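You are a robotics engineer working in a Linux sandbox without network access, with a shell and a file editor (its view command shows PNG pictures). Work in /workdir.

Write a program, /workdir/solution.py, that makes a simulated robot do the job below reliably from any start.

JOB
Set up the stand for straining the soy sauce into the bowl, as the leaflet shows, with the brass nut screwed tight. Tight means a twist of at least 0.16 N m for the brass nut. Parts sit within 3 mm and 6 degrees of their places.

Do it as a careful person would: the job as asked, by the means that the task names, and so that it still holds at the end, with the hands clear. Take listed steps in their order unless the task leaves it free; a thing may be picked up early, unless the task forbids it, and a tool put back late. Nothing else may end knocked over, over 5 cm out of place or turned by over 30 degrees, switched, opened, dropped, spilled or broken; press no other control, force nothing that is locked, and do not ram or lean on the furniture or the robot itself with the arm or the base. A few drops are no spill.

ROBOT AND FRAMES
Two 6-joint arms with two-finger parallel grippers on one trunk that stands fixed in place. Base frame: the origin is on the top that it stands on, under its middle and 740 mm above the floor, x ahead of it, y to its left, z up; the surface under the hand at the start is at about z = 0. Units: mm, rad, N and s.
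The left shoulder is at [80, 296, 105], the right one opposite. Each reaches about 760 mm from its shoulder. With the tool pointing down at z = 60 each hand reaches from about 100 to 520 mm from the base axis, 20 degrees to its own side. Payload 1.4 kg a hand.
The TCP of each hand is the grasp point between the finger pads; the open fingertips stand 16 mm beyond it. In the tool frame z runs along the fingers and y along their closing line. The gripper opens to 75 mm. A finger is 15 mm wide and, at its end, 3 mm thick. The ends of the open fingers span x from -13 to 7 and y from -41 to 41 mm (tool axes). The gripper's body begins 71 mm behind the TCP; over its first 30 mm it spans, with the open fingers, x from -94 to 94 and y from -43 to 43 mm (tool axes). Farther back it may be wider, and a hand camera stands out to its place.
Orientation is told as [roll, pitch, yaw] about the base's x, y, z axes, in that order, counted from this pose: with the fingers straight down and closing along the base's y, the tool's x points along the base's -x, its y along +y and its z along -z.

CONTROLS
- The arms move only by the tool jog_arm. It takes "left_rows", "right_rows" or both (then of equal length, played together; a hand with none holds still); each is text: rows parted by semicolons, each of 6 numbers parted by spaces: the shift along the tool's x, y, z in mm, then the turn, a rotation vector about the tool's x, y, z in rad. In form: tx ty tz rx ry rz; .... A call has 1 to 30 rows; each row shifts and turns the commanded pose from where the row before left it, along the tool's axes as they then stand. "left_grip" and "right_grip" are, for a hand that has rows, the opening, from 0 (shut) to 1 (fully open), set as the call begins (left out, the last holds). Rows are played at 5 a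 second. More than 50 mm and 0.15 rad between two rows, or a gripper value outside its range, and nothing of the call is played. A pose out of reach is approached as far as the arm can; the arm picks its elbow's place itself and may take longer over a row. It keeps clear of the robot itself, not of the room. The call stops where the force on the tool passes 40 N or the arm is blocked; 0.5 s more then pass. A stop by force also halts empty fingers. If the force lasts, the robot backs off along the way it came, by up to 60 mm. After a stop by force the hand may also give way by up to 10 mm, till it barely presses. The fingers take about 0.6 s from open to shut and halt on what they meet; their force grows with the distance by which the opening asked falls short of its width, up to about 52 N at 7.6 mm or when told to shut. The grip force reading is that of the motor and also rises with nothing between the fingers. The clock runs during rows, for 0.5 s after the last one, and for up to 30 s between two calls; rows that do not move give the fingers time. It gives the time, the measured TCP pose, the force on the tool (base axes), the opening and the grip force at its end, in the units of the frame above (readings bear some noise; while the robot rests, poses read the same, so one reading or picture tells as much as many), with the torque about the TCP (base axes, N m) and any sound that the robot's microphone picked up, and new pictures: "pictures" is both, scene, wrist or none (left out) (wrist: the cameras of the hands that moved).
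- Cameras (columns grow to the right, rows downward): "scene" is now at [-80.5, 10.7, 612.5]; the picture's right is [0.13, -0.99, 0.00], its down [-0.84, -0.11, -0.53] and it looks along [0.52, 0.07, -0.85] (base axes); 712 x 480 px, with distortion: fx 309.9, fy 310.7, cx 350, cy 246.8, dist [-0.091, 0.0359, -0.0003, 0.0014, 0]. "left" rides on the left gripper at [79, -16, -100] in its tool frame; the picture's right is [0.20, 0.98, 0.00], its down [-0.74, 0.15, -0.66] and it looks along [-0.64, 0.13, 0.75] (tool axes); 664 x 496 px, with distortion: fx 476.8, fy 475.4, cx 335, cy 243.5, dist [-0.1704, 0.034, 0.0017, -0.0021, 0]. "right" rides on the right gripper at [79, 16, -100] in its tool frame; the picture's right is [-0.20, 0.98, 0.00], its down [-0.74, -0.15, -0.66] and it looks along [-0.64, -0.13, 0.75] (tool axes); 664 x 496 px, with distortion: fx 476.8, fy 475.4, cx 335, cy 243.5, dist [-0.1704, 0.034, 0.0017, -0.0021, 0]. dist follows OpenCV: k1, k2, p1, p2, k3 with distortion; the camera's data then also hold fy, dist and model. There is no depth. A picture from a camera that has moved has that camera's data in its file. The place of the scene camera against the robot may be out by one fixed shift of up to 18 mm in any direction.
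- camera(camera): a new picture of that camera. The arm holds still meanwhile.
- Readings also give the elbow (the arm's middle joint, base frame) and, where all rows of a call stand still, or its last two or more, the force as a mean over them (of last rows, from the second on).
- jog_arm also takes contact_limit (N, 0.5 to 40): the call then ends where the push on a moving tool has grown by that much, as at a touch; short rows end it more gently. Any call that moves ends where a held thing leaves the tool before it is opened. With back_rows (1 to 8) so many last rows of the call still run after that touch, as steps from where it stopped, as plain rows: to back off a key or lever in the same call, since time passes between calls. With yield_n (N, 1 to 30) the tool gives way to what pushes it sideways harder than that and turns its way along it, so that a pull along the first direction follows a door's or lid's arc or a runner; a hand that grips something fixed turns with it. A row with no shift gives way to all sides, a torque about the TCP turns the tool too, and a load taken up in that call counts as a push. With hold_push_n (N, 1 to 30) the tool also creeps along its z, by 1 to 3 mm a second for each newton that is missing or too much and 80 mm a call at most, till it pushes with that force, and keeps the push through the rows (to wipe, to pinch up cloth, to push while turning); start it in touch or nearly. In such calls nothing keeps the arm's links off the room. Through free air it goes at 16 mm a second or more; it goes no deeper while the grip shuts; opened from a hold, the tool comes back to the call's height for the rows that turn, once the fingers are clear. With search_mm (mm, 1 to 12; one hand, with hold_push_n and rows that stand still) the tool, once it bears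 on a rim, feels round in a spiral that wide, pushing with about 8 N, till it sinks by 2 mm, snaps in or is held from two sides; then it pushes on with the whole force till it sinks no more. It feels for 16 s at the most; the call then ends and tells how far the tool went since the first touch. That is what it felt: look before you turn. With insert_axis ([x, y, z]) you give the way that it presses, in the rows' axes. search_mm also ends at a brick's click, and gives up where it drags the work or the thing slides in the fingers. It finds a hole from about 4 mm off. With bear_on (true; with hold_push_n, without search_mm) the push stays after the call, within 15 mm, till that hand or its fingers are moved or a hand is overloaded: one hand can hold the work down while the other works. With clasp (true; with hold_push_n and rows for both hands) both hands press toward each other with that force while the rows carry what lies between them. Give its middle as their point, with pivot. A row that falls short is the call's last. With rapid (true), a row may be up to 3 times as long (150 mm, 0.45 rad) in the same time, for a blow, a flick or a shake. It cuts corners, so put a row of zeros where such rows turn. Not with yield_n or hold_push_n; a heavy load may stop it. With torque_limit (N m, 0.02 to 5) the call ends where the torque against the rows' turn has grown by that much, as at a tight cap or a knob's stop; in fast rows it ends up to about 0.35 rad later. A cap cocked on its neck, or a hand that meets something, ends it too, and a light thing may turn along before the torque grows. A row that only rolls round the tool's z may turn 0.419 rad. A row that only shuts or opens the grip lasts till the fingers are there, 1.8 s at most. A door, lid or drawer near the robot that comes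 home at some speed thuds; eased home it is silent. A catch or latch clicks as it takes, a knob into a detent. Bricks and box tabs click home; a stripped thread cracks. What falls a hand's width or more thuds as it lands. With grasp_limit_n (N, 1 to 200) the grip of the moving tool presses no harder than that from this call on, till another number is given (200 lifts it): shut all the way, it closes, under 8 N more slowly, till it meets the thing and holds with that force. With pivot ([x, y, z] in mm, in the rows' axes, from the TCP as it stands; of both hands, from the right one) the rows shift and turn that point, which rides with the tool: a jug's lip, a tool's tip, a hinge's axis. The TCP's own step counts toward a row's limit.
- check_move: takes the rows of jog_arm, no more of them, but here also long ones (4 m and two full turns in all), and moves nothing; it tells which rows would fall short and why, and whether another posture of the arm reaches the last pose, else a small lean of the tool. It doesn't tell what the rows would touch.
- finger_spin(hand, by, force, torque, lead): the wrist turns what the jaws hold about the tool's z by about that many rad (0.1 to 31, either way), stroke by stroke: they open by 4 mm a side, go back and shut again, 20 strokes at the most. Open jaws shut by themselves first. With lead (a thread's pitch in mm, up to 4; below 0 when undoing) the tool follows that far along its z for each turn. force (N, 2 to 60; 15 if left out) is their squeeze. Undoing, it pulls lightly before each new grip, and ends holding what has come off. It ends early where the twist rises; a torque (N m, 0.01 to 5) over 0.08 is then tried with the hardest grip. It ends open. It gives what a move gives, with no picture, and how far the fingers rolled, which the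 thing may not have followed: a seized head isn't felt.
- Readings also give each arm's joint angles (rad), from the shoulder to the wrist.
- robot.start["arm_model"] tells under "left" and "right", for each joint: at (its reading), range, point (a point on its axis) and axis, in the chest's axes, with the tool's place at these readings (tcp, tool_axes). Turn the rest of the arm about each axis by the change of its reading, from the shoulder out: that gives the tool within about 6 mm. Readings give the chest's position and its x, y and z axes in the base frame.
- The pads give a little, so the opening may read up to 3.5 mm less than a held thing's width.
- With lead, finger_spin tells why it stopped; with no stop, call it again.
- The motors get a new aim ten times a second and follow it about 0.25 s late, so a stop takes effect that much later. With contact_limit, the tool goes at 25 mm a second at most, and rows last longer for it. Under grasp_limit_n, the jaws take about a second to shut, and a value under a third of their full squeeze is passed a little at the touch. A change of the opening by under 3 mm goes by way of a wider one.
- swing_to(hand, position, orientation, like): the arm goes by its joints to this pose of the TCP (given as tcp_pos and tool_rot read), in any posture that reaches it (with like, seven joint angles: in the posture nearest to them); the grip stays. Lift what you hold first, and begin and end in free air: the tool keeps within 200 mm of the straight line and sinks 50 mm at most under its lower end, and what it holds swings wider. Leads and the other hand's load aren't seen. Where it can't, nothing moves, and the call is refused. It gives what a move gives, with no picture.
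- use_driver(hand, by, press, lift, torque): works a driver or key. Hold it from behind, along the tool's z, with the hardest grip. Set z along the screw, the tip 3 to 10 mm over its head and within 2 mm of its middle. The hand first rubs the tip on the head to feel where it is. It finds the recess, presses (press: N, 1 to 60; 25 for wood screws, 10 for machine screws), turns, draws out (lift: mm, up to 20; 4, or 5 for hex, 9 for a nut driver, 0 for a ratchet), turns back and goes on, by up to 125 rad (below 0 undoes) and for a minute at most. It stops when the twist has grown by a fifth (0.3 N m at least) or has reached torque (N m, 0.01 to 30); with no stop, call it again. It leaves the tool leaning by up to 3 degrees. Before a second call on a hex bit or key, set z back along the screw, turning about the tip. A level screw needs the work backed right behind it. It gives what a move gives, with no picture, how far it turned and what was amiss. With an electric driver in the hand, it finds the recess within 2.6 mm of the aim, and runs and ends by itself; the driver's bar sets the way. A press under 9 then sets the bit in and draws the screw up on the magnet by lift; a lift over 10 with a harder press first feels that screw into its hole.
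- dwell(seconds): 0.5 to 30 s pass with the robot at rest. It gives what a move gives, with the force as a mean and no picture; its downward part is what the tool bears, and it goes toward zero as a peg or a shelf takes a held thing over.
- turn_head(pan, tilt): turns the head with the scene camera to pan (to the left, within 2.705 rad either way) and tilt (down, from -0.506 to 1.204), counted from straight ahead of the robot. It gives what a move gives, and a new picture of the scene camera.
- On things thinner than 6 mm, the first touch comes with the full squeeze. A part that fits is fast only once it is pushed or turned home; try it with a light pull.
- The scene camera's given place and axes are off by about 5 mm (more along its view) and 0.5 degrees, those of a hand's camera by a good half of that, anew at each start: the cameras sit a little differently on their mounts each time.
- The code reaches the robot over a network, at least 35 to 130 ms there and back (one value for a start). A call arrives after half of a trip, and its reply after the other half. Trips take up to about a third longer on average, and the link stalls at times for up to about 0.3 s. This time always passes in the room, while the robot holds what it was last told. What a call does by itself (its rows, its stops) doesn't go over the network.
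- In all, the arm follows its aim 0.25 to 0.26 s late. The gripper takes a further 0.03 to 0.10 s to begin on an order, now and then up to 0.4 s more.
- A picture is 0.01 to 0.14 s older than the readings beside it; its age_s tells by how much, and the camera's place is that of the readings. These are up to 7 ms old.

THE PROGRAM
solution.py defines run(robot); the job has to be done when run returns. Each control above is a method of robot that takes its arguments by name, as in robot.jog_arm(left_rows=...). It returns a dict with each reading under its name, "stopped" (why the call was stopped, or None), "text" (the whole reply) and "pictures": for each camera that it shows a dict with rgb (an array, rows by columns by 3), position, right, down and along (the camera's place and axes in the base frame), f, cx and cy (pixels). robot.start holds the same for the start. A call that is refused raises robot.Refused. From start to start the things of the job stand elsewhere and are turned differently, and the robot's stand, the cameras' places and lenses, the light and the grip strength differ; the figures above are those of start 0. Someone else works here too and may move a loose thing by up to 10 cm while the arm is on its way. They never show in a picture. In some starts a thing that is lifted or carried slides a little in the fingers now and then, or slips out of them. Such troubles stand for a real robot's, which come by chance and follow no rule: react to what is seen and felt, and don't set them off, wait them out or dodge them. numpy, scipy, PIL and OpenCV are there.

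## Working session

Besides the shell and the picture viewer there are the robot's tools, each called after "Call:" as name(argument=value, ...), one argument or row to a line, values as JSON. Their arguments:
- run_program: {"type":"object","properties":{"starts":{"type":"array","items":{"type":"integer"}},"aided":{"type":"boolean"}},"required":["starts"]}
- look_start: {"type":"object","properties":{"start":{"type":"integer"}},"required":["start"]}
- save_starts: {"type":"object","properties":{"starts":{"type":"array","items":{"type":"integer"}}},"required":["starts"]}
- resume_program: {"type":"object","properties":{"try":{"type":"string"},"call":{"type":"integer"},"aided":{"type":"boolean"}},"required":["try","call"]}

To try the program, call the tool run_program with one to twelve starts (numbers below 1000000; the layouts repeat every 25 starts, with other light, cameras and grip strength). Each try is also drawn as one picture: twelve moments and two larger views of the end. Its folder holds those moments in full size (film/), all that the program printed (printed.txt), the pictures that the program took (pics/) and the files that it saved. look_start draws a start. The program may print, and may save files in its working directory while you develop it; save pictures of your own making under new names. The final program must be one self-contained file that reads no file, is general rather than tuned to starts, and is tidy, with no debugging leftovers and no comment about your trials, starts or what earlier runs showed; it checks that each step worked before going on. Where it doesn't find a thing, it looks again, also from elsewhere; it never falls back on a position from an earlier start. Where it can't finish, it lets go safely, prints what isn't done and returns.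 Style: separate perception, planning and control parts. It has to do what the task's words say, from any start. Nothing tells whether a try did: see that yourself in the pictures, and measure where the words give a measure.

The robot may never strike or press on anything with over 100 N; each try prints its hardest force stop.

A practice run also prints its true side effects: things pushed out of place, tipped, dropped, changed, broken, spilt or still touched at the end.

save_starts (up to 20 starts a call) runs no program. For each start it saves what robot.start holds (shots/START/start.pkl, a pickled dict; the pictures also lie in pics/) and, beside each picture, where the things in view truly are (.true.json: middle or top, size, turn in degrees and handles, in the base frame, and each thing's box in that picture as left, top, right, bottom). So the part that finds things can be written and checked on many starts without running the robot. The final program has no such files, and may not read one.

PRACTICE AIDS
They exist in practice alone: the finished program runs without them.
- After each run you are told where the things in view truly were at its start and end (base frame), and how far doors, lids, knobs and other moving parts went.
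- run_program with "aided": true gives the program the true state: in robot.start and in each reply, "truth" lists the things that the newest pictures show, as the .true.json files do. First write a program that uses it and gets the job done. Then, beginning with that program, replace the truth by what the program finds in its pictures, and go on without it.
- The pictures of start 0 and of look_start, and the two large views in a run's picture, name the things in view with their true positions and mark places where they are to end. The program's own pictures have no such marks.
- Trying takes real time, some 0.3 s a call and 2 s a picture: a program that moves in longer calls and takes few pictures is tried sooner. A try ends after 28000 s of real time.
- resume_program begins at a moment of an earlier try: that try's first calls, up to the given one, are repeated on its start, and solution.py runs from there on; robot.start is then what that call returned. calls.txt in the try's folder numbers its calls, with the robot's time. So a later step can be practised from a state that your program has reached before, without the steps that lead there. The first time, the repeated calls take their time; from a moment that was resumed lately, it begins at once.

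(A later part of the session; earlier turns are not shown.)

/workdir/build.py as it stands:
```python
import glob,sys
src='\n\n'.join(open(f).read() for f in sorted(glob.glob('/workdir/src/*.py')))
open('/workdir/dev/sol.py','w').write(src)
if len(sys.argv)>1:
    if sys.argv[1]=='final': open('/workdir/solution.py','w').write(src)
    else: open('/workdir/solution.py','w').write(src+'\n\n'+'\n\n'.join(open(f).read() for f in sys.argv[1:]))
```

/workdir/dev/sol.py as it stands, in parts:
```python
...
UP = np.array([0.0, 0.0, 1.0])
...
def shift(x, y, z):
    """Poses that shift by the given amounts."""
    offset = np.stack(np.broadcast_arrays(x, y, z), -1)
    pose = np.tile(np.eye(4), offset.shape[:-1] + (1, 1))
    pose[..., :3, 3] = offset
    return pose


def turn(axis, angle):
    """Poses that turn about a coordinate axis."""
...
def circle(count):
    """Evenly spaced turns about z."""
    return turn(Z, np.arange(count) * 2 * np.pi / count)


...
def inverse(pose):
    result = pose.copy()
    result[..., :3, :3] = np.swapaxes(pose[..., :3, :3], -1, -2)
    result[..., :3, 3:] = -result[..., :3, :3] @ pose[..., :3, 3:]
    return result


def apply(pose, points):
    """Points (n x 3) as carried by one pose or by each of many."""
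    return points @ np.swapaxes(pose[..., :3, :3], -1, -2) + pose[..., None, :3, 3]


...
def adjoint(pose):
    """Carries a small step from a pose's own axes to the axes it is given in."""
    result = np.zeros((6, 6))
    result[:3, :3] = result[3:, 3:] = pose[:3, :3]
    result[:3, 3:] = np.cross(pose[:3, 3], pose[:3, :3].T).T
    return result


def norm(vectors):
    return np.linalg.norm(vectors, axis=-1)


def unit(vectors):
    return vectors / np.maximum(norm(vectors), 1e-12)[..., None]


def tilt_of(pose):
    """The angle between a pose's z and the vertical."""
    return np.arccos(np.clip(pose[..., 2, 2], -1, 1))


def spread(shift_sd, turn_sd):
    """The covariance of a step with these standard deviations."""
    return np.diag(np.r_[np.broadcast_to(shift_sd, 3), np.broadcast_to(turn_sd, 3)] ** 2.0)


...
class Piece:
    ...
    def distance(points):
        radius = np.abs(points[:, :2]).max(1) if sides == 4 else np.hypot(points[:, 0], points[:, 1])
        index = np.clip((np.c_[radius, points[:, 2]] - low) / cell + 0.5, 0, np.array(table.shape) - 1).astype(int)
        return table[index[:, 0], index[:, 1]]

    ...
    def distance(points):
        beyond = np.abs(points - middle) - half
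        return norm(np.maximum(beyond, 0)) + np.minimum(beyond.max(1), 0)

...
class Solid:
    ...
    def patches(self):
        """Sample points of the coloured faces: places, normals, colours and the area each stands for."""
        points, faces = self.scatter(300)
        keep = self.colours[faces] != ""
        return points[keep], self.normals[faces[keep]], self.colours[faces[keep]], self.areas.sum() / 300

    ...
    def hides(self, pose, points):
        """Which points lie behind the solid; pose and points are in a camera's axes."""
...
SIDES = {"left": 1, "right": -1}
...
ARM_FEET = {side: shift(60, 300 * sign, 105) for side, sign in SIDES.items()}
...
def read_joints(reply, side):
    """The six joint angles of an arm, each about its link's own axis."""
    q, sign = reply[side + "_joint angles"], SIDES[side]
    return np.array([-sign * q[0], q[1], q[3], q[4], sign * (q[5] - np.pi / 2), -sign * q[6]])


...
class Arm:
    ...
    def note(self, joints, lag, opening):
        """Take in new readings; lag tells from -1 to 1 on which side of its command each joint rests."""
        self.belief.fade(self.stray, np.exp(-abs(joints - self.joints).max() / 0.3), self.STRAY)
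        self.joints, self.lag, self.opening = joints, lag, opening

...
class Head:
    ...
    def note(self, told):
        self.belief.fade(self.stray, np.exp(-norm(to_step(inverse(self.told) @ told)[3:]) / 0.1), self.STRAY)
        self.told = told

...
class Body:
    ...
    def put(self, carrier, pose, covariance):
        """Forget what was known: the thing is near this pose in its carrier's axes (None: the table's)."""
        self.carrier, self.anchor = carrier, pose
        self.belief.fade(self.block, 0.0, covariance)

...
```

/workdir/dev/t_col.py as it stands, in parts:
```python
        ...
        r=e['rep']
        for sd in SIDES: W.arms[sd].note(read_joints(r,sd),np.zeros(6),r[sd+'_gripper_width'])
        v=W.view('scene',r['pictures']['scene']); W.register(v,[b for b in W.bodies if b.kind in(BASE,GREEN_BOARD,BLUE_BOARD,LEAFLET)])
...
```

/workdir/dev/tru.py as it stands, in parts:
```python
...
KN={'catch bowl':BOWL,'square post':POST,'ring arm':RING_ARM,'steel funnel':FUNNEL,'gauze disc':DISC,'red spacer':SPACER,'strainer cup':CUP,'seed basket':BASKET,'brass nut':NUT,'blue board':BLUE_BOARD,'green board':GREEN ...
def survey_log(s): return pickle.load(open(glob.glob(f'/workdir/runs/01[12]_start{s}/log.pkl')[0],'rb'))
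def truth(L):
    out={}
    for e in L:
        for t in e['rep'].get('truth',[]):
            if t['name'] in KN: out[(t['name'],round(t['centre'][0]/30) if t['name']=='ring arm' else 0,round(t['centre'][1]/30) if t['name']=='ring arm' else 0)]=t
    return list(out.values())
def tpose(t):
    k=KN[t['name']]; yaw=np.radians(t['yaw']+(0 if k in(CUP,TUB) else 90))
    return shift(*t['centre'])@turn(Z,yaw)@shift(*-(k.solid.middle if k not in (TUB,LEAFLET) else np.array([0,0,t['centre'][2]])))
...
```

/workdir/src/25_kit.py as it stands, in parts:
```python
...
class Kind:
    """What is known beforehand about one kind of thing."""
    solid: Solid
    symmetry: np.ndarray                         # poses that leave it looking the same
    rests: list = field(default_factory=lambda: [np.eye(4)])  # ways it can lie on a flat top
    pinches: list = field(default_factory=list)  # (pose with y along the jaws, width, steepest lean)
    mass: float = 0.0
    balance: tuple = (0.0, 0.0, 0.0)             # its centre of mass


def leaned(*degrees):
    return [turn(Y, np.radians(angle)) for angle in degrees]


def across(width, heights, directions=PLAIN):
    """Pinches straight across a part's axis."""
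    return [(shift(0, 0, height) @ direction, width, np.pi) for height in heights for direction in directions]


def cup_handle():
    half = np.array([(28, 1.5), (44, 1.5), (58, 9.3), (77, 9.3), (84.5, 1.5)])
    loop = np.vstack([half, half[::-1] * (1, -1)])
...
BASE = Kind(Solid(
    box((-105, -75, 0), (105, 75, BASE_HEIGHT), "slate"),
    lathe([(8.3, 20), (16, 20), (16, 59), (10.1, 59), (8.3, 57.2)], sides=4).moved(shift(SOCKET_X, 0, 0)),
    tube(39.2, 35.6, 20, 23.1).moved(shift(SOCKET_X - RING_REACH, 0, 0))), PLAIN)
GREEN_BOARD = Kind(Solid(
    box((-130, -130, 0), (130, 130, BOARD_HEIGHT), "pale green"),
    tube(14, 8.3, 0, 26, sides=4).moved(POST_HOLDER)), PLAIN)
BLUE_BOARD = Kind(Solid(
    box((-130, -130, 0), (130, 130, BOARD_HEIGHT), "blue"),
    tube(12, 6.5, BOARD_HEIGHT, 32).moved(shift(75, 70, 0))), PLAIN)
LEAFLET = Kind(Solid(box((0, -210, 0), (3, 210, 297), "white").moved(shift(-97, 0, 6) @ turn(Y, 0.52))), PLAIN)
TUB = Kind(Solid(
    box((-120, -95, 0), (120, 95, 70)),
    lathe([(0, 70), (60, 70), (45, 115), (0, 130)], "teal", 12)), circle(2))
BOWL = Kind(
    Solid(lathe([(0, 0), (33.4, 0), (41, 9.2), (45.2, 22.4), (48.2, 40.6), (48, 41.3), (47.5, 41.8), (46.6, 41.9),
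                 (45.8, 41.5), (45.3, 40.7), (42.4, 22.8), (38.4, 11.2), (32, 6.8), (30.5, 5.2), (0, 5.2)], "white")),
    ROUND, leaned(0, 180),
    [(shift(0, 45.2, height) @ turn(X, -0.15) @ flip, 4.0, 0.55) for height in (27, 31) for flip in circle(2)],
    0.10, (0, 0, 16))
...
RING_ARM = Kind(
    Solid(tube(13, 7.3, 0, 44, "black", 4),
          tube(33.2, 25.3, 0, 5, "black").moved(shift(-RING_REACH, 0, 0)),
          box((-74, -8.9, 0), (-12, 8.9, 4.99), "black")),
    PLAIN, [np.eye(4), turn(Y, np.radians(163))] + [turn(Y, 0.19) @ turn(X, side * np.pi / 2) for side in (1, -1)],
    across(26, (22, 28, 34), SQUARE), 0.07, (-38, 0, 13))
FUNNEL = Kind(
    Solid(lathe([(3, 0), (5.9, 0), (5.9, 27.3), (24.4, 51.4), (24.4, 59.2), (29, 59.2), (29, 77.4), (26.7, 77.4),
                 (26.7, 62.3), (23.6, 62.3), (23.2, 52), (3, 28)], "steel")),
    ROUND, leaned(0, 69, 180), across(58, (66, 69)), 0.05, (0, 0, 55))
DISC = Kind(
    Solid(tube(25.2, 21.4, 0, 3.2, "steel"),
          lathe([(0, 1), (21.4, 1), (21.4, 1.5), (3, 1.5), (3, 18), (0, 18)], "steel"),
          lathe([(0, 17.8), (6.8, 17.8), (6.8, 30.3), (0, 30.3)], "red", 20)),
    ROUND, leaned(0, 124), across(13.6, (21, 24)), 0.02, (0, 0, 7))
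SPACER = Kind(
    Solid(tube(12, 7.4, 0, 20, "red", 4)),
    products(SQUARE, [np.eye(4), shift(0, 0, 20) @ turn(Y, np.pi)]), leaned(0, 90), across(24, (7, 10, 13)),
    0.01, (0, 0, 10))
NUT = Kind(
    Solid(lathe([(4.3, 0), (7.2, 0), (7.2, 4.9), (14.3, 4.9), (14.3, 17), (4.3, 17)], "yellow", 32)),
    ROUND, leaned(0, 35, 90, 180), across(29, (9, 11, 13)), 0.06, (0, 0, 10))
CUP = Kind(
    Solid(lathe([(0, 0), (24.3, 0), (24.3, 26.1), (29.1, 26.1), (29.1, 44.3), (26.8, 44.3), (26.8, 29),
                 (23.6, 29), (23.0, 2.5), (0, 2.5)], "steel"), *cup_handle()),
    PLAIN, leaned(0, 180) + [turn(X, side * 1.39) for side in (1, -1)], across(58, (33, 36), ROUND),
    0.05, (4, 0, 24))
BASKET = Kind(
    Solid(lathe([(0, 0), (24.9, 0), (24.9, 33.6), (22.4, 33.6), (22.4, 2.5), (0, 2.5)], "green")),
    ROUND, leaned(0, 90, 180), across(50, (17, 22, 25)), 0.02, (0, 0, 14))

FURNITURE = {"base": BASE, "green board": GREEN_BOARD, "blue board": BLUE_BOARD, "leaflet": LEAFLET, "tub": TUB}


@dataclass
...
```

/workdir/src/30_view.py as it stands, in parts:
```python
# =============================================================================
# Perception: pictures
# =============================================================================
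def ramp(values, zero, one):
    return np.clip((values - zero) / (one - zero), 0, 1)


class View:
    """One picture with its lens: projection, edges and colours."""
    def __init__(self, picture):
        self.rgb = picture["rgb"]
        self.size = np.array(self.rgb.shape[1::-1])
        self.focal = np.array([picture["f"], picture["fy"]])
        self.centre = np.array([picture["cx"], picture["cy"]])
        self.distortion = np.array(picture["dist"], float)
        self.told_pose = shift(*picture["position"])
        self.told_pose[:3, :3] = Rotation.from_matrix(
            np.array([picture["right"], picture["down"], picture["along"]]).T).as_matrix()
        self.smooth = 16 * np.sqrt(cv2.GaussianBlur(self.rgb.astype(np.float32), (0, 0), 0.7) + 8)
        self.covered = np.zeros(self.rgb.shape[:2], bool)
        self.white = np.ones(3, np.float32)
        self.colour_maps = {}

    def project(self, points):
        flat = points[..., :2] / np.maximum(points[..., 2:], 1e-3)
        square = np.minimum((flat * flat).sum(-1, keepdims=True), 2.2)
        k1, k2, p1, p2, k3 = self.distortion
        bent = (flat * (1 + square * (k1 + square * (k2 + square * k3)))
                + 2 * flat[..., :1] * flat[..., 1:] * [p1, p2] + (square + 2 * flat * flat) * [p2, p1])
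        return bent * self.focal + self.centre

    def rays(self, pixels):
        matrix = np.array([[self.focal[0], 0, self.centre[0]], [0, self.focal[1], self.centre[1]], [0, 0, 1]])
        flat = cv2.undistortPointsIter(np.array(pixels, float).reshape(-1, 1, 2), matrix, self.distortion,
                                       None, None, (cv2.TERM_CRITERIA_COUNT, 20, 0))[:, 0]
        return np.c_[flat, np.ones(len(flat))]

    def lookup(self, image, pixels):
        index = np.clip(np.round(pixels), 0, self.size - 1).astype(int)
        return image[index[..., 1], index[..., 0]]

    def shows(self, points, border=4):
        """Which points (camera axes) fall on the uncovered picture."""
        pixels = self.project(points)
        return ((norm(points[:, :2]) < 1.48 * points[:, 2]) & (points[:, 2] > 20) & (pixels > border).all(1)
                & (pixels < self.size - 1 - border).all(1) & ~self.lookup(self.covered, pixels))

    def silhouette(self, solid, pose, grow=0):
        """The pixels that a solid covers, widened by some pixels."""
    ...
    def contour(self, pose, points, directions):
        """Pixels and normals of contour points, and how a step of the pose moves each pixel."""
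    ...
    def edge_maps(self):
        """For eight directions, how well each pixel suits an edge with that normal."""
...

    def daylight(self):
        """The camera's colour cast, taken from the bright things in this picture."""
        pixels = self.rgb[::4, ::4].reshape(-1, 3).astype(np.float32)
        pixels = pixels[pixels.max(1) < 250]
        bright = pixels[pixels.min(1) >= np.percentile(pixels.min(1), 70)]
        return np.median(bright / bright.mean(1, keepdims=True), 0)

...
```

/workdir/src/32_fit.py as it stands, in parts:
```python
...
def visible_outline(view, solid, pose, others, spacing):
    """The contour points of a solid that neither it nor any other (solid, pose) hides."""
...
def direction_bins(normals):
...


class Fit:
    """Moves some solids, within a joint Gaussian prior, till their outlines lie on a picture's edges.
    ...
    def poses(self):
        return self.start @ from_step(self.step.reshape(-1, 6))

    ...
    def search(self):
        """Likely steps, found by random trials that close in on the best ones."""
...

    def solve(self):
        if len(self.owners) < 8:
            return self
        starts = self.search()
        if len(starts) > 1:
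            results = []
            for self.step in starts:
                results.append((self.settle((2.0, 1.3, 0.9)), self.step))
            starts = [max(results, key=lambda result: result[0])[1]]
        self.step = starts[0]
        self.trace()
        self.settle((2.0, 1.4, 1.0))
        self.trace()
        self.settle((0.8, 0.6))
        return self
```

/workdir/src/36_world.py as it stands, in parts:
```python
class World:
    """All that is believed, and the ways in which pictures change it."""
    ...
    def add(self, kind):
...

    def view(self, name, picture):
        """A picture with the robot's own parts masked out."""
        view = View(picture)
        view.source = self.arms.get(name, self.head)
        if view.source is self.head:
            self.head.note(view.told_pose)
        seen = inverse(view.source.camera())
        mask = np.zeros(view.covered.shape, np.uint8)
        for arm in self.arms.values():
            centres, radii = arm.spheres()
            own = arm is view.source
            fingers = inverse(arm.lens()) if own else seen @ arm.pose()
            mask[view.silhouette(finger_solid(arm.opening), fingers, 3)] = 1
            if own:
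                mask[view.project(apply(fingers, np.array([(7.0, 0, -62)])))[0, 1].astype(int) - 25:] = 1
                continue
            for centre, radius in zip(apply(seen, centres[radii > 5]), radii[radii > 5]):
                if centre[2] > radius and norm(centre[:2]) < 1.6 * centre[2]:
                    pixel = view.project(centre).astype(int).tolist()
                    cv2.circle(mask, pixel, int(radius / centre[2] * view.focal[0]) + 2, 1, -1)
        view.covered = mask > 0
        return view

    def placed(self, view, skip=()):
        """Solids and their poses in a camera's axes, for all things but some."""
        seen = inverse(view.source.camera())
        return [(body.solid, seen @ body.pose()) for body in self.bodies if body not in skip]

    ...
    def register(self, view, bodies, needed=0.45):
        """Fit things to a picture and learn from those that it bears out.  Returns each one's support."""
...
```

View /workdir/view/m1.png

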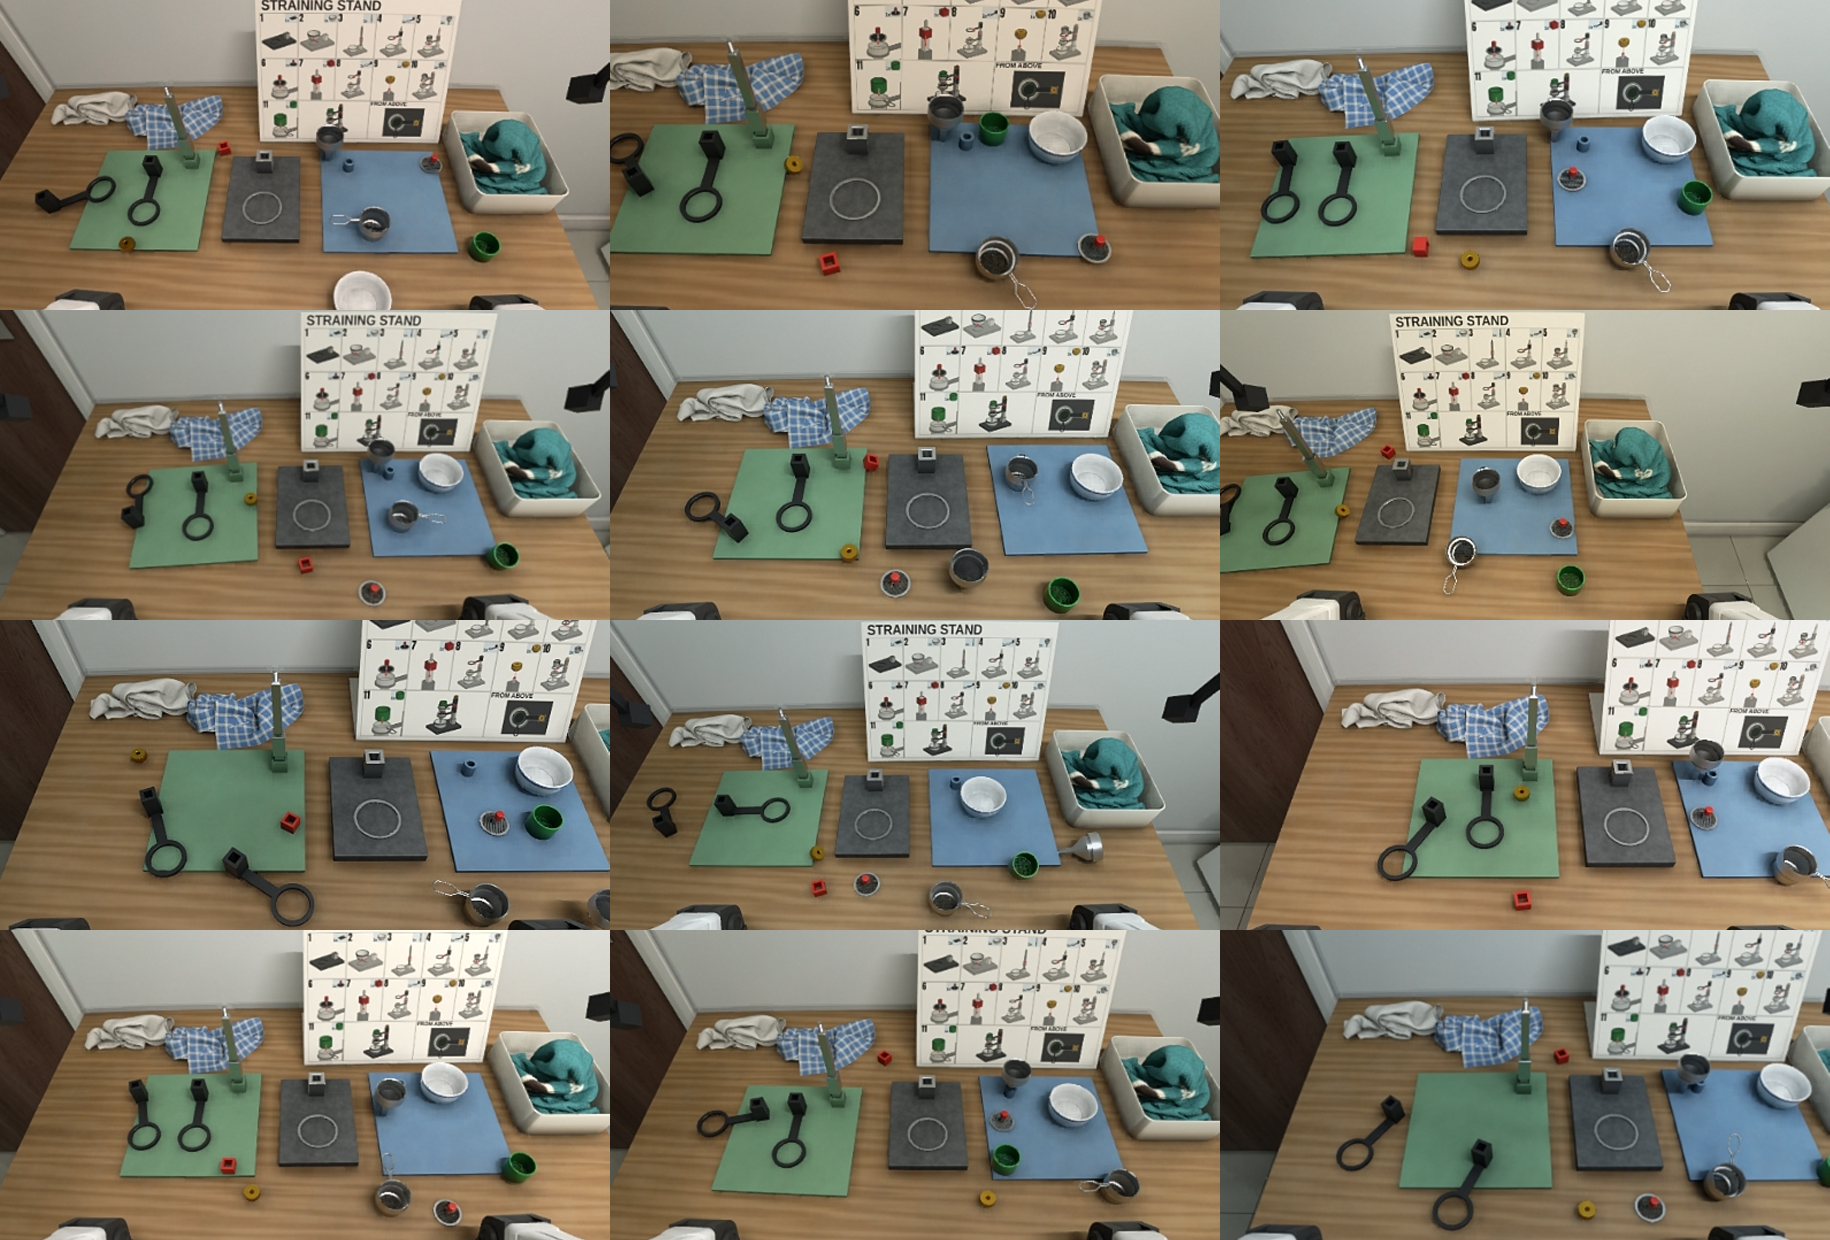

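```bash
cd /workdir; python3 - <<'E'
s=open('src/30_view.py').read()
s=s[:s.index('    def daylight(self)')]+'''    def shrunk(self, factor):
        """The same view with fewer pixels."""
        size = tuple(np.round(self.size * factor).astype(int).tolist())
        scale = size / self.size
        (cx, cy), (f, fy) = (self.centre + 0.5) * scale - 0.5, self.focal * scale
        small = View(dict(self.picture, rgb=cv2.resize(self.rgb, size, interpolation=cv2.INTER_AREA),
                          f=f, fy=fy, cx=cx, cy=cy))
        small.covered = cv2.resize(self.covered.astype(np.uint8), size, interpolation=cv2.INTER_NEAREST) > 0
        small.white = self.white
        return small

    def daylight(self):
        """The camera's colour cast, taken from the bright things in this picture."""
        pixels = self.rgb[::4, ::4].reshape(-1, 3).astype(np.float32)
        pixels = pixels[pixels.max(1) < 250]
        bright = pixels[pixels.min(1) >= np.percentile(pixels.min(1), 70)]
        return np.median(bright / bright.mean(1, keepdims=True), 0)

    @cached_property
    def tints(self):
        """The channels divided by their mean, their range, and the brightness relative to the picture's."""
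        balanced = cv2.GaussianBlur(self.rgb.astype(np.float32), (0, 0), 0.6) / self.white
        level = balanced.mean(2)
        shares = np.moveaxis(balanced / (level + 6)[..., None], 2, 0)
        return *shares, np.ptp(shares, axis=0), level / np.percentile(level[~self.covered], 60)

    def colour(self, name):
        """How well each pixel suits a named colour, from 0 to 1."""
        if name not in self.colour_maps:
            self.colour_maps[name] = (COLOURS[name](*self.tints) * ~self.covered).astype(np.float32)
        return self.colour_maps[name]


COLOURS = {
    "red": lambda r, g, b, vivid, light: ramp(r - g, 0.5, 0.85) * ramp(g - b, 0.5, 0.35),
    "yellow": lambda r, g, b, vivid, light: ramp(g - b, 0.42, 0.62) * ramp(r - g, -0.1, 0.1),
    "green": lambda r, g, b, vivid, light: ramp(g - np.maximum(r, b), 0.3, 0.5),
    "pale green": lambda r, g, b, vivid, light: ramp(g - r, 0.14, 0.22) * ramp(g - b, 0.08, 0.16),
    "blue": lambda r, g, b, vivid, light: ramp(b - r, 0.22, 0.35) * ramp(b - g, 0.1, 0.18),
    "teal": lambda r, g, b, vivid, light: ramp(g - r, 0.3, 0.42) * ramp(abs(g - b), 0.16, 0.1),
    "white": lambda r, g, b, vivid, light: ramp(vivid, 0.22, 0.12) * ramp(light, 0.9, 1.15),
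    "black": lambda r, g, b, vivid, light: ramp(vivid, 0.5, 0.3) * ramp(light, 0.45, 0.3),
    "slate": lambda r, g, b, vivid, light: ramp(vivid, 0.2, 0.1) * ramp(light, 0.9, 0.72),
    "steel": lambda r, g, b, vivid, light: ramp(vivid, 0.28, 0.16) * ramp(light, 0.15, 0.27) * ramp(light, 1.3, 1.0),
}
'''
s=s.replace('''        self.rgb = picture["rgb"]
''','''        self.picture, self.rgb = picture, picture["rgb"]
''')
open('src/30_view.py','w').write(s)
s=open('src/25_kit.py').read()
s=s.replace('''    balance: tuple = (0.0, 0.0, 0.0)             # its centre of mass
''','''    balance: tuple = (0.0, 0.0, 0.0)             # its centre of mass

    @cached_property
    def resting_poses(self):
        """The ways it can lie with its middle over the origin, in steps of heading; the usual way first."""
        groups = []
        for rest in self.rests:
            x, y, _ = apply(rest, self.solid.middle[None])[0]
            lying = shift(-x, -y, -apply(rest, self.solid.vertices)[:, 2].min()) @ rest
            repeats = np.sum(self.symmetry[:, 2, 2] > 0.99) if abs(rest[2, 2]) > 0.9999 else 1
            headings = circle(24)[:24 // repeats] if self.pinches else turn(Z, np.linspace(-0.3, 0.3, 9))
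            groups.append(headings @ lying)
        return groups
''')
open('src/25_kit.py','w').write(s)
E
cat > src/38_find.py <<'E'
# =============================================================================
# Perception: finding things
# =============================================================================

TABLE_GRID = np.stack(np.meshgrid(np.arange(0.0, 720, 8), np.arange(-860.0, 860, 8)), -1).reshape(-1, 2)


@dataclass
class Sighting:
    score: float
    pose: np.ndarray


def resting_spread(kind, pose):
    """How far a sighted thing may be from its resting pose: loose parts can lie tilted on an edge."""
    upright = spread((4, 4, 3), (0.1, 0.1, 0.12)) if kind.pinches else spread((8, 8, 0.3), (0.002, 0.002, 0.04))
    middle = apply(pose, kind.solid.middle[None])[0]
    carry = adjoint(inverse(pose) @ shift(*middle))
    return carry @ upright @ carry.T


def facing_patches(view, solid, pose):
    """Pixels of a solid's coloured patches that face the camera, by colour."""
    points, normals, colours, _ = solid.patches
    seen = apply(pose, points)
    keep = ((normals @ pose[:3, :3].T * unit(seen)).sum(1) < -0.25) & view.shows(seen)
    keep[keep] = ~solid.hides(pose, seen[keep])
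    return {name: view.project(seen[keep & (colours == name)]) for name in np.unique(colours[keep])}


def colour_match(view, patches, moves=np.zeros((1, 2))):
    shares = [view.lookup(view.colour(name), pixels[:40] + moves[:, None] if len(pixels) < 40 else
                          pixels[::len(pixels) // 20] + moves[:, None]).mean(1) for name, pixels in patches.items()]
    return np.mean(shares, 0) if shares else np.zeros(len(moves))


def likely_spots(world, view, kind, count):
    """Places on the table where a picture shows a patch of a thing's colour and size."""
    seen, solid = inverse(view.source.camera()), kind.solid
    colour = view.colour(solid.colours[solid.colours != ""][-1]).copy()
    for body in world.bodies:
        if body.kind is not kind and body.kind in (LEAFLET, TUB, BASE) and kind.pinches:
            colour[view.silhouette(body.solid, seen @ body.pose(), 1)] *= 0.3
    spots = TABLE_GRID[world.is_open(TABLE_GRID)] if kind.pinches else TABLE_GRID
    points = apply(seen, np.c_[spots, np.full(len(spots), solid.middle[2] + 4)])
    spots, points = spots[view.shows(points)], points[view.shows(points)]
    pixels, sums = view.project(points), cv2.integral(colour)
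    half = (np.sort(solid.high - solid.low)[1] / 2 * view.focal[0] / points[:, 2])[:, None]

    def mean_within(reach):
        (left, top), (right, bottom) = (np.clip(pixels + side * reach + 1, 0, view.size).astype(int).T for side in (-1, 1))
        total = sums[bottom, right] - sums[top, right] - sums[bottom, left] + sums[top, left]
        return total / np.maximum((right - left) * (bottom - top), 1)

    marks, chosen = mean_within(0.8 * half) - 0.8 * mean_within(1.8 * half), []
    while len(chosen) < count and len(marks) and marks.max() > 0.03:
        chosen.append(spots[marks.argmax()])
        marks[norm(spots - chosen[-1]) < max(solid.radius, 30)] = 0
    return chosen


def guesses_near(world, view, kind, spot, reach):
    """Resting poses within reach of a spot, scored by how the picture's edges and colours suit them."""
    camera, solid = view.source.camera(), kind.solid
    place = shift(*spot, world.top_at(spot[None])[0] if kind.pinches else 0.0)
    scale = view.focal[0] / norm(place[:3, 3] + solid.middle[2] * UP - camera[:3, 3])
    factor = min(1.0, 38 / (scale * solid.radius))
    small = view.shrunk(factor) if factor < 0.9 else view
    span = reach * scale * small.size[0] / view.size[0]
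    moves = np.stack(np.meshgrid(*[np.arange(-span, span + 1, 1.5)] * 2), -1).reshape(-1, 2)
    width, height = small.size
    guesses = []
    for unusual, group in enumerate(kind.resting_poses):
        for pose in place @ group:
            seen = inverse(camera) @ pose
            outline = visible_outline(small, solid, seen, (), 2.5)
            if len(outline[0]) < 12:
                continue
            pixels, normals, _ = small.contour(seen, *outline)
            columns, rows = (np.clip(pixels[:, axis] + moves[:, axis, None] + 0.5, 0, last).astype(np.int32)
                             for axis, last in enumerate((width - 1, height - 1)))
            edges = small.edge_maps.ravel()[(rows * width + columns) * 8 + direction_bins(normals)]
            marks = 3 * edges.sum(1) / (len(pixels) + 10) + 0.5 * colour_match(small, facing_patches(small, solid, seen), moves)
            middle = apply(pose, solid.middle[None])[0]
            pixel = small.project(apply(seen, solid.middle[None])[0]) + moves[marks.argmax()]
            ray = camera[:3, :3] @ small.rays(pixel)[0]
            moved = camera[:3, 3] + ray * (middle[2] - camera[2, 3]) / ray[2] - middle
            guesses.append(Sighting(marks.max() - 0.05 * bool(unusual), shift(*moved) @ pose))
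    return guesses


def examine(world, view, kind, guess, skip):
    """Refine a guess at full resolution and score it anew."""
    camera, solid = view.source.camera(), kind.solid
    seen = inverse(camera) @ guess.pose
    prior = resting_spread(kind, guess.pose)
    blockers = [(other, pose) for other, pose in world.placed(view, skip) if other not in FLAT_SOLIDS]
    fit = Fit(view, [solid], seen[None], prior, blockers).solve(tries=1)
    edges = fit.support[0] * fit.counts[0] / (fit.counts[0] + 10)
    unlikely = 0.003 * fit.step @ np.linalg.solve(prior, fit.step) + 0.04 * (tilt_of(guess.pose) > 0.1)
    colours = colour_match(view, facing_patches(view, solid, fit.poses[0]))[0]
    return Sighting(edges + 0.4 * colours - unlikely, camera @ fit.poses[0])


def sight(world, view, kind, spot, reach, skip=(), tries=3):
    """The best-fitting pose of a thing near a spot, or None."""
    guesses = sorted(guesses_near(world, view, kind, spot, reach), key=lambda guess: -guess.score)
    guesses = [guess for guess in guesses[:tries] if guess.score > max(0.3, guesses[0].score - 0.3)]
    return max((examine(world, view, kind, guess, skip) for guess in guesses), key=lambda s: s.score, default=None)
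E
python3 - <<'E'
s=open('/workdir/src/32_fit.py').read()
s=s.replace('''    def solve(self):
        if len(self.owners) < 8:
            return self
        starts = self.search()
''','''    def solve(self, tries=3):
        if len(self.owners) < 8:
            return self
        starts = self.search()[:tries]
''')
open('/workdir/src/32_fit.py','w').write(s)
s=open('/workdir/src/36_world.py').read()
s=s.replace('''        view.covered = mask > 0
''','''        view.covered = mask > 0
        view.white = self.white.setdefault(name, view.daylight())
''')
s=s.replace('''    def placed(self''','''    def top_at(self, spots):
        """The height of the table, board or base at each spot."""
        heights = np.zeros(len(spots))
        for body in self.bodies:
            if body.solid in FLAT_SOLIDS:
                slab = body.solid.pieces[0]
                inside = slab.distance(apply(inverse(body.pose()), np.c_[spots, np.full(len(spots), 4.0)])) < 0
                heights[inside] = slab.vertices[:, 2].max()
        return heights

    def is_open(self, spots):
        """Which spots are in front of the leaflet and not taken by the tub or the robot."""
        free = np.min([norm(spots - foot[:2, 3]) for foot in [np.eye(4), *ARM_FEET.values()]], 0) > 65
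        for body in self.bodies:
            local = apply(inverse(body.pose()), np.c_[spots, np.zeros(len(spots))])
            if body.kind is TUB:
                free &= (abs(local[:, :2]) > body.solid.high[:2]).any(1)
            if body.kind is LEAFLET:
                free &= (local[:, 0] < body.solid.low[0]) | ((abs(local[:, 1]) > body.solid.high[1]) & (local[:, 0] < 0))
        return free

    def placed(self''')
open('/workdir/src/36_world.py','w').write(s)
s=open('/workdir/src/25_kit.py').read()
s=s.replace('''"tub": TUB}
''','''"tub": TUB}
FLAT_SOLIDS = (GREEN_BOARD.solid, BLUE_BOARD.solid, BASE.solid)
''')
open('/workdir/src/25_kit.py','w').write(s)
E
python3 build.py; cd dev; cat > t_find.py <<'E'
from tru import *
import sys
NAME={v:k for k,v in KN.items()}
def mid(k,P): return apply(P,k.solid.middle[None])[0]
for s in map(int,sys.argv[1:]):
    L=survey_log(s); W=World(); TR=truth(L); V=[]
    for e in L[4:7]:
        r=e['rep']
        for sd in SIDES: W.arms[sd].note(read_joints(r,sd),np.zeros(6),r[sd+'_gripper_width'])
        V.append(r['pictures']['scene'])
    V=[W.view('scene',p) for p in V]
    for k in [BASE,GREEN_BOARD,BLUE_BOARD,LEAFLET,TUB,BOWL,RING_ARM,FUNNEL,DISC,SPACER,NUT,CUP,BASKET]:
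        t0=time.time(); out=[]; res=[]
        for i,v in enumerate(V):
            W.head.note(v.told_pose)
            for sp in likely_spots(W,v,k,3 if k.pinches else 1):
                g=sight(W,v,k,sp,max(20,.6*k.solid.radius))
                if g is None: continue
                d=min([norm(mid(k,g.pose)-mid(k,tpose(t))) for t in TR if KN[t['name']] is k],default=-1); res.append((g.score,d,i,g))
        res.sort(key=lambda a:-a[0])
        print(s,NAME[k][-12:],f'{time.time()-t0:.1f}s',' '.join(f'{a:.2f}/{d:.0f}/v{i}/{tilt_of(g.pose):.1f}' for a,d,i,g in res))
        if not k.pinches and res:
            b=W.add(k); b.put(None,res[0][3].pose,resting_spread(k,res[0][3].pose))
            if k is LEAFLET:
                for v in V: W.head.note(v.told_pose); W.register(v,W.bodies)
E
python3 t_find.py 0 7
```

```text
0 slate base 4.3s 1.15/4/v2/0.0 1.14/6/v1/0.0 1.14/7/v0/0.0
0 green board 1.7s 1.06/7/v0/0.0 1.03/4/v2/0.0 1.03/5/v1/0.0
0 blue board 1.7s 1.14/8/v2/0.0 1.13/8/v0/0.0 1.11/8/v1/0.0
0 tand leaflet 1.3s 0.78/490/v2/0.0 0.37/577/v0/0.0 0.35/875/v1/0.0
0 washing tub 1.9s 0.82/6/v1/0.0 0.79/10/v0/0.0 0.70/13/v2/0.0
0 catch bowl 1.6s 1.13/5/v2/0.1 1.13/5/v0/0.0 1.11/6/v1/0.0 0.63/433/v1/0.3 0.55/447/v2/0.2 0.55/459/v0/0.1 0.55/451/v2/0.0 0.53/450/v1/0.0 0.52/470/v0/3.1
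0 ring arm 9.1s 1.14/6/v1/0.0 1.07/4/v2/0.0 0.96/17/v1/0.1 0.96/14/v2/0.1 0.65/275/v0/0.2 0.62/702/v2/0.1 0.55/599/v1/1.6 0.53/408/v0/1.6 0.52/33/v0/1.6
0 steel funnel 4.6s 0.84/196/v0/3.0 0.77/198/v1/3.0 0.74/506/v0/1.3 0.73/221/v2/0.2 0.69/449/v2/1.3 0.57/505/v1/1.3 0.57/453/v0/0.1 0.55/447/v1/0.1 0.53/519/v2/1.3
0 gauze disc 3.2s 0.96/15/v2/0.0 0.79/13/v1/0.1 0.47/464/v1/2.0 0.47/464/v1/2.0 0.46/463/v2/0.1 0.44/461/v0/0.1 0.43/466/v0/2.0 0.39/354/v0/2.2 0.29/462/v2/0.1
0 red spacer 2.1s 0.92/6/v0/0.0 0.82/5/v1/0.0 0.79/6/v1/0.0 0.77/4/v2/0.0 0.38/482/v2/1.6 0.34/475/v1/0.0 0.31/472/v0/0.0
0 brass nut 2.7s 0.97/5/v0/0.1 0.87/4/v2/0.6 0.86/6/v1/0.1 0.43/666/v1/0.7 0.40/680/v2/0.7 0.38/666/v0/0.7
0 strainer cup 11.5s 0.97/4/v0/0.0 0.89/5/v1/0.1 0.84/253/v1/0.0 0.84/3/v2/0.0 0.77/236/v2/1.3 0.67/415/v0/1.2 0.58/274/v1/0.2 0.56/248/v0/0.2 0.53/415/v2/0.1
0 seed basket 1.6s 0.98/7/v2/0.0 0.92/7/v0/0.1 0.90/7/v1/0.0 0.89/7/v0/0.1 0.88/6/v1/0.0 0.81/11/v2/1.4 0.47/501/v2/1.6 0.44/504/v0/1.8 0.42/504/v1/0.2
7 slate base 2.9s 1.15/7/v2/0.0 1.14/7/v1/0.0 1.11/7/v0/0.0
7 green board 1.2s 1.07/5/v0/0.0 1.05/6/v2/0.0 1.02/5/v1/0.0
7 blue board 1.1s 1.10/6/v1/0.0 1.10/6/v2/0.0 1.05/7/v0/0.0
7 tand leaflet 0.9s 0.79/490/v2/0.0 0.36/893/v1/0.0 0.35/820/v0/0.0
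7 washing tub 1.3s 0.81/9/v1/0.0 0.80/8/v0/0.0 0.75/11/v2/0.0
7 catch bowl 0.8s 1.10/4/v2/0.1 1.10/5/v0/0.0 1.08/4/v1/0.0 0.71/686/v2/0.0 0.64/189/v1/0.3 0.60/202/v0/0.2 0.58/236/v0/0.1 0.56/234/v1/0.1 0.55/214/v2/3.0
7 ring arm 5.1s 1.03/5/v2/0.0 1.02/8/v1/0.0 0.88/6/v1/0.0 0.80/199/v1/1.5 0.77/209/v2/1.5 0.59/589/v0/1.6 0.58/722/v2/0.0 0.56/277/v0/0.1 0.46/110/v0/1.6
7 steel funnel 2.2s 0.83/309/v2/0.1 0.83/307/v0/0.2 0.80/308/v1/0.2 0.74/611/v1/1.3 0.68/611/v2/1.3 0.64/245/v1/1.3 0.62/246/v2/1.3 0.56/258/v0/0.2 0.50/600/v0/0.2
7 gauze disc 1.8s 1.15/5/v1/0.0 1.15/6/v0/0.0 1.15/6/v2/0.0 1.13/6/v2/0.0 0.47/87/v2/0.0 0.41/88/v1/0.1 0.40/87/v1/0.1 0.40/92/v0/0.1 0.38/88/v0/0.0
7 red spacer 1.0s 0.94/4/v2/0.0 0.93/6/v0/0.0 0.88/5/v1/0.0 0.37/92/v1/0.0 0.36/91/v0/0.1 0.31/94/v2/0.1
7 brass nut 1.3s 0.94/5/v0/0.7 0.89/5/v1/0.6 0.87/5/v2/0.7 0.47/407/v0/0.6 0.47/399/v2/0.6 0.31/418/v1/0.6
7 strainer cup 7.3s 0.89/4/v2/0.1 0.87/4/v0/0.1 0.85/4/v1/0.1 0.67/367/v1/1.3 0.58/183/v0/0.1 0.58/361/v2/0.1 0.57/180/v1/0.1 0.54/357/v0/1.3 0.50/161/v2/0.3
7 seed basket 3.0s 0.88/11/v2/0.2 0.85/8/v1/0.1 0.85/10/v0/0.3 0.58/439/v0/1.6 0.50/436/v1/1.4 0.48/435/v2/3.0 0.43/434/v2/3.0 0.43/434/v1/1.6 0.39/442/v0/1.7
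```

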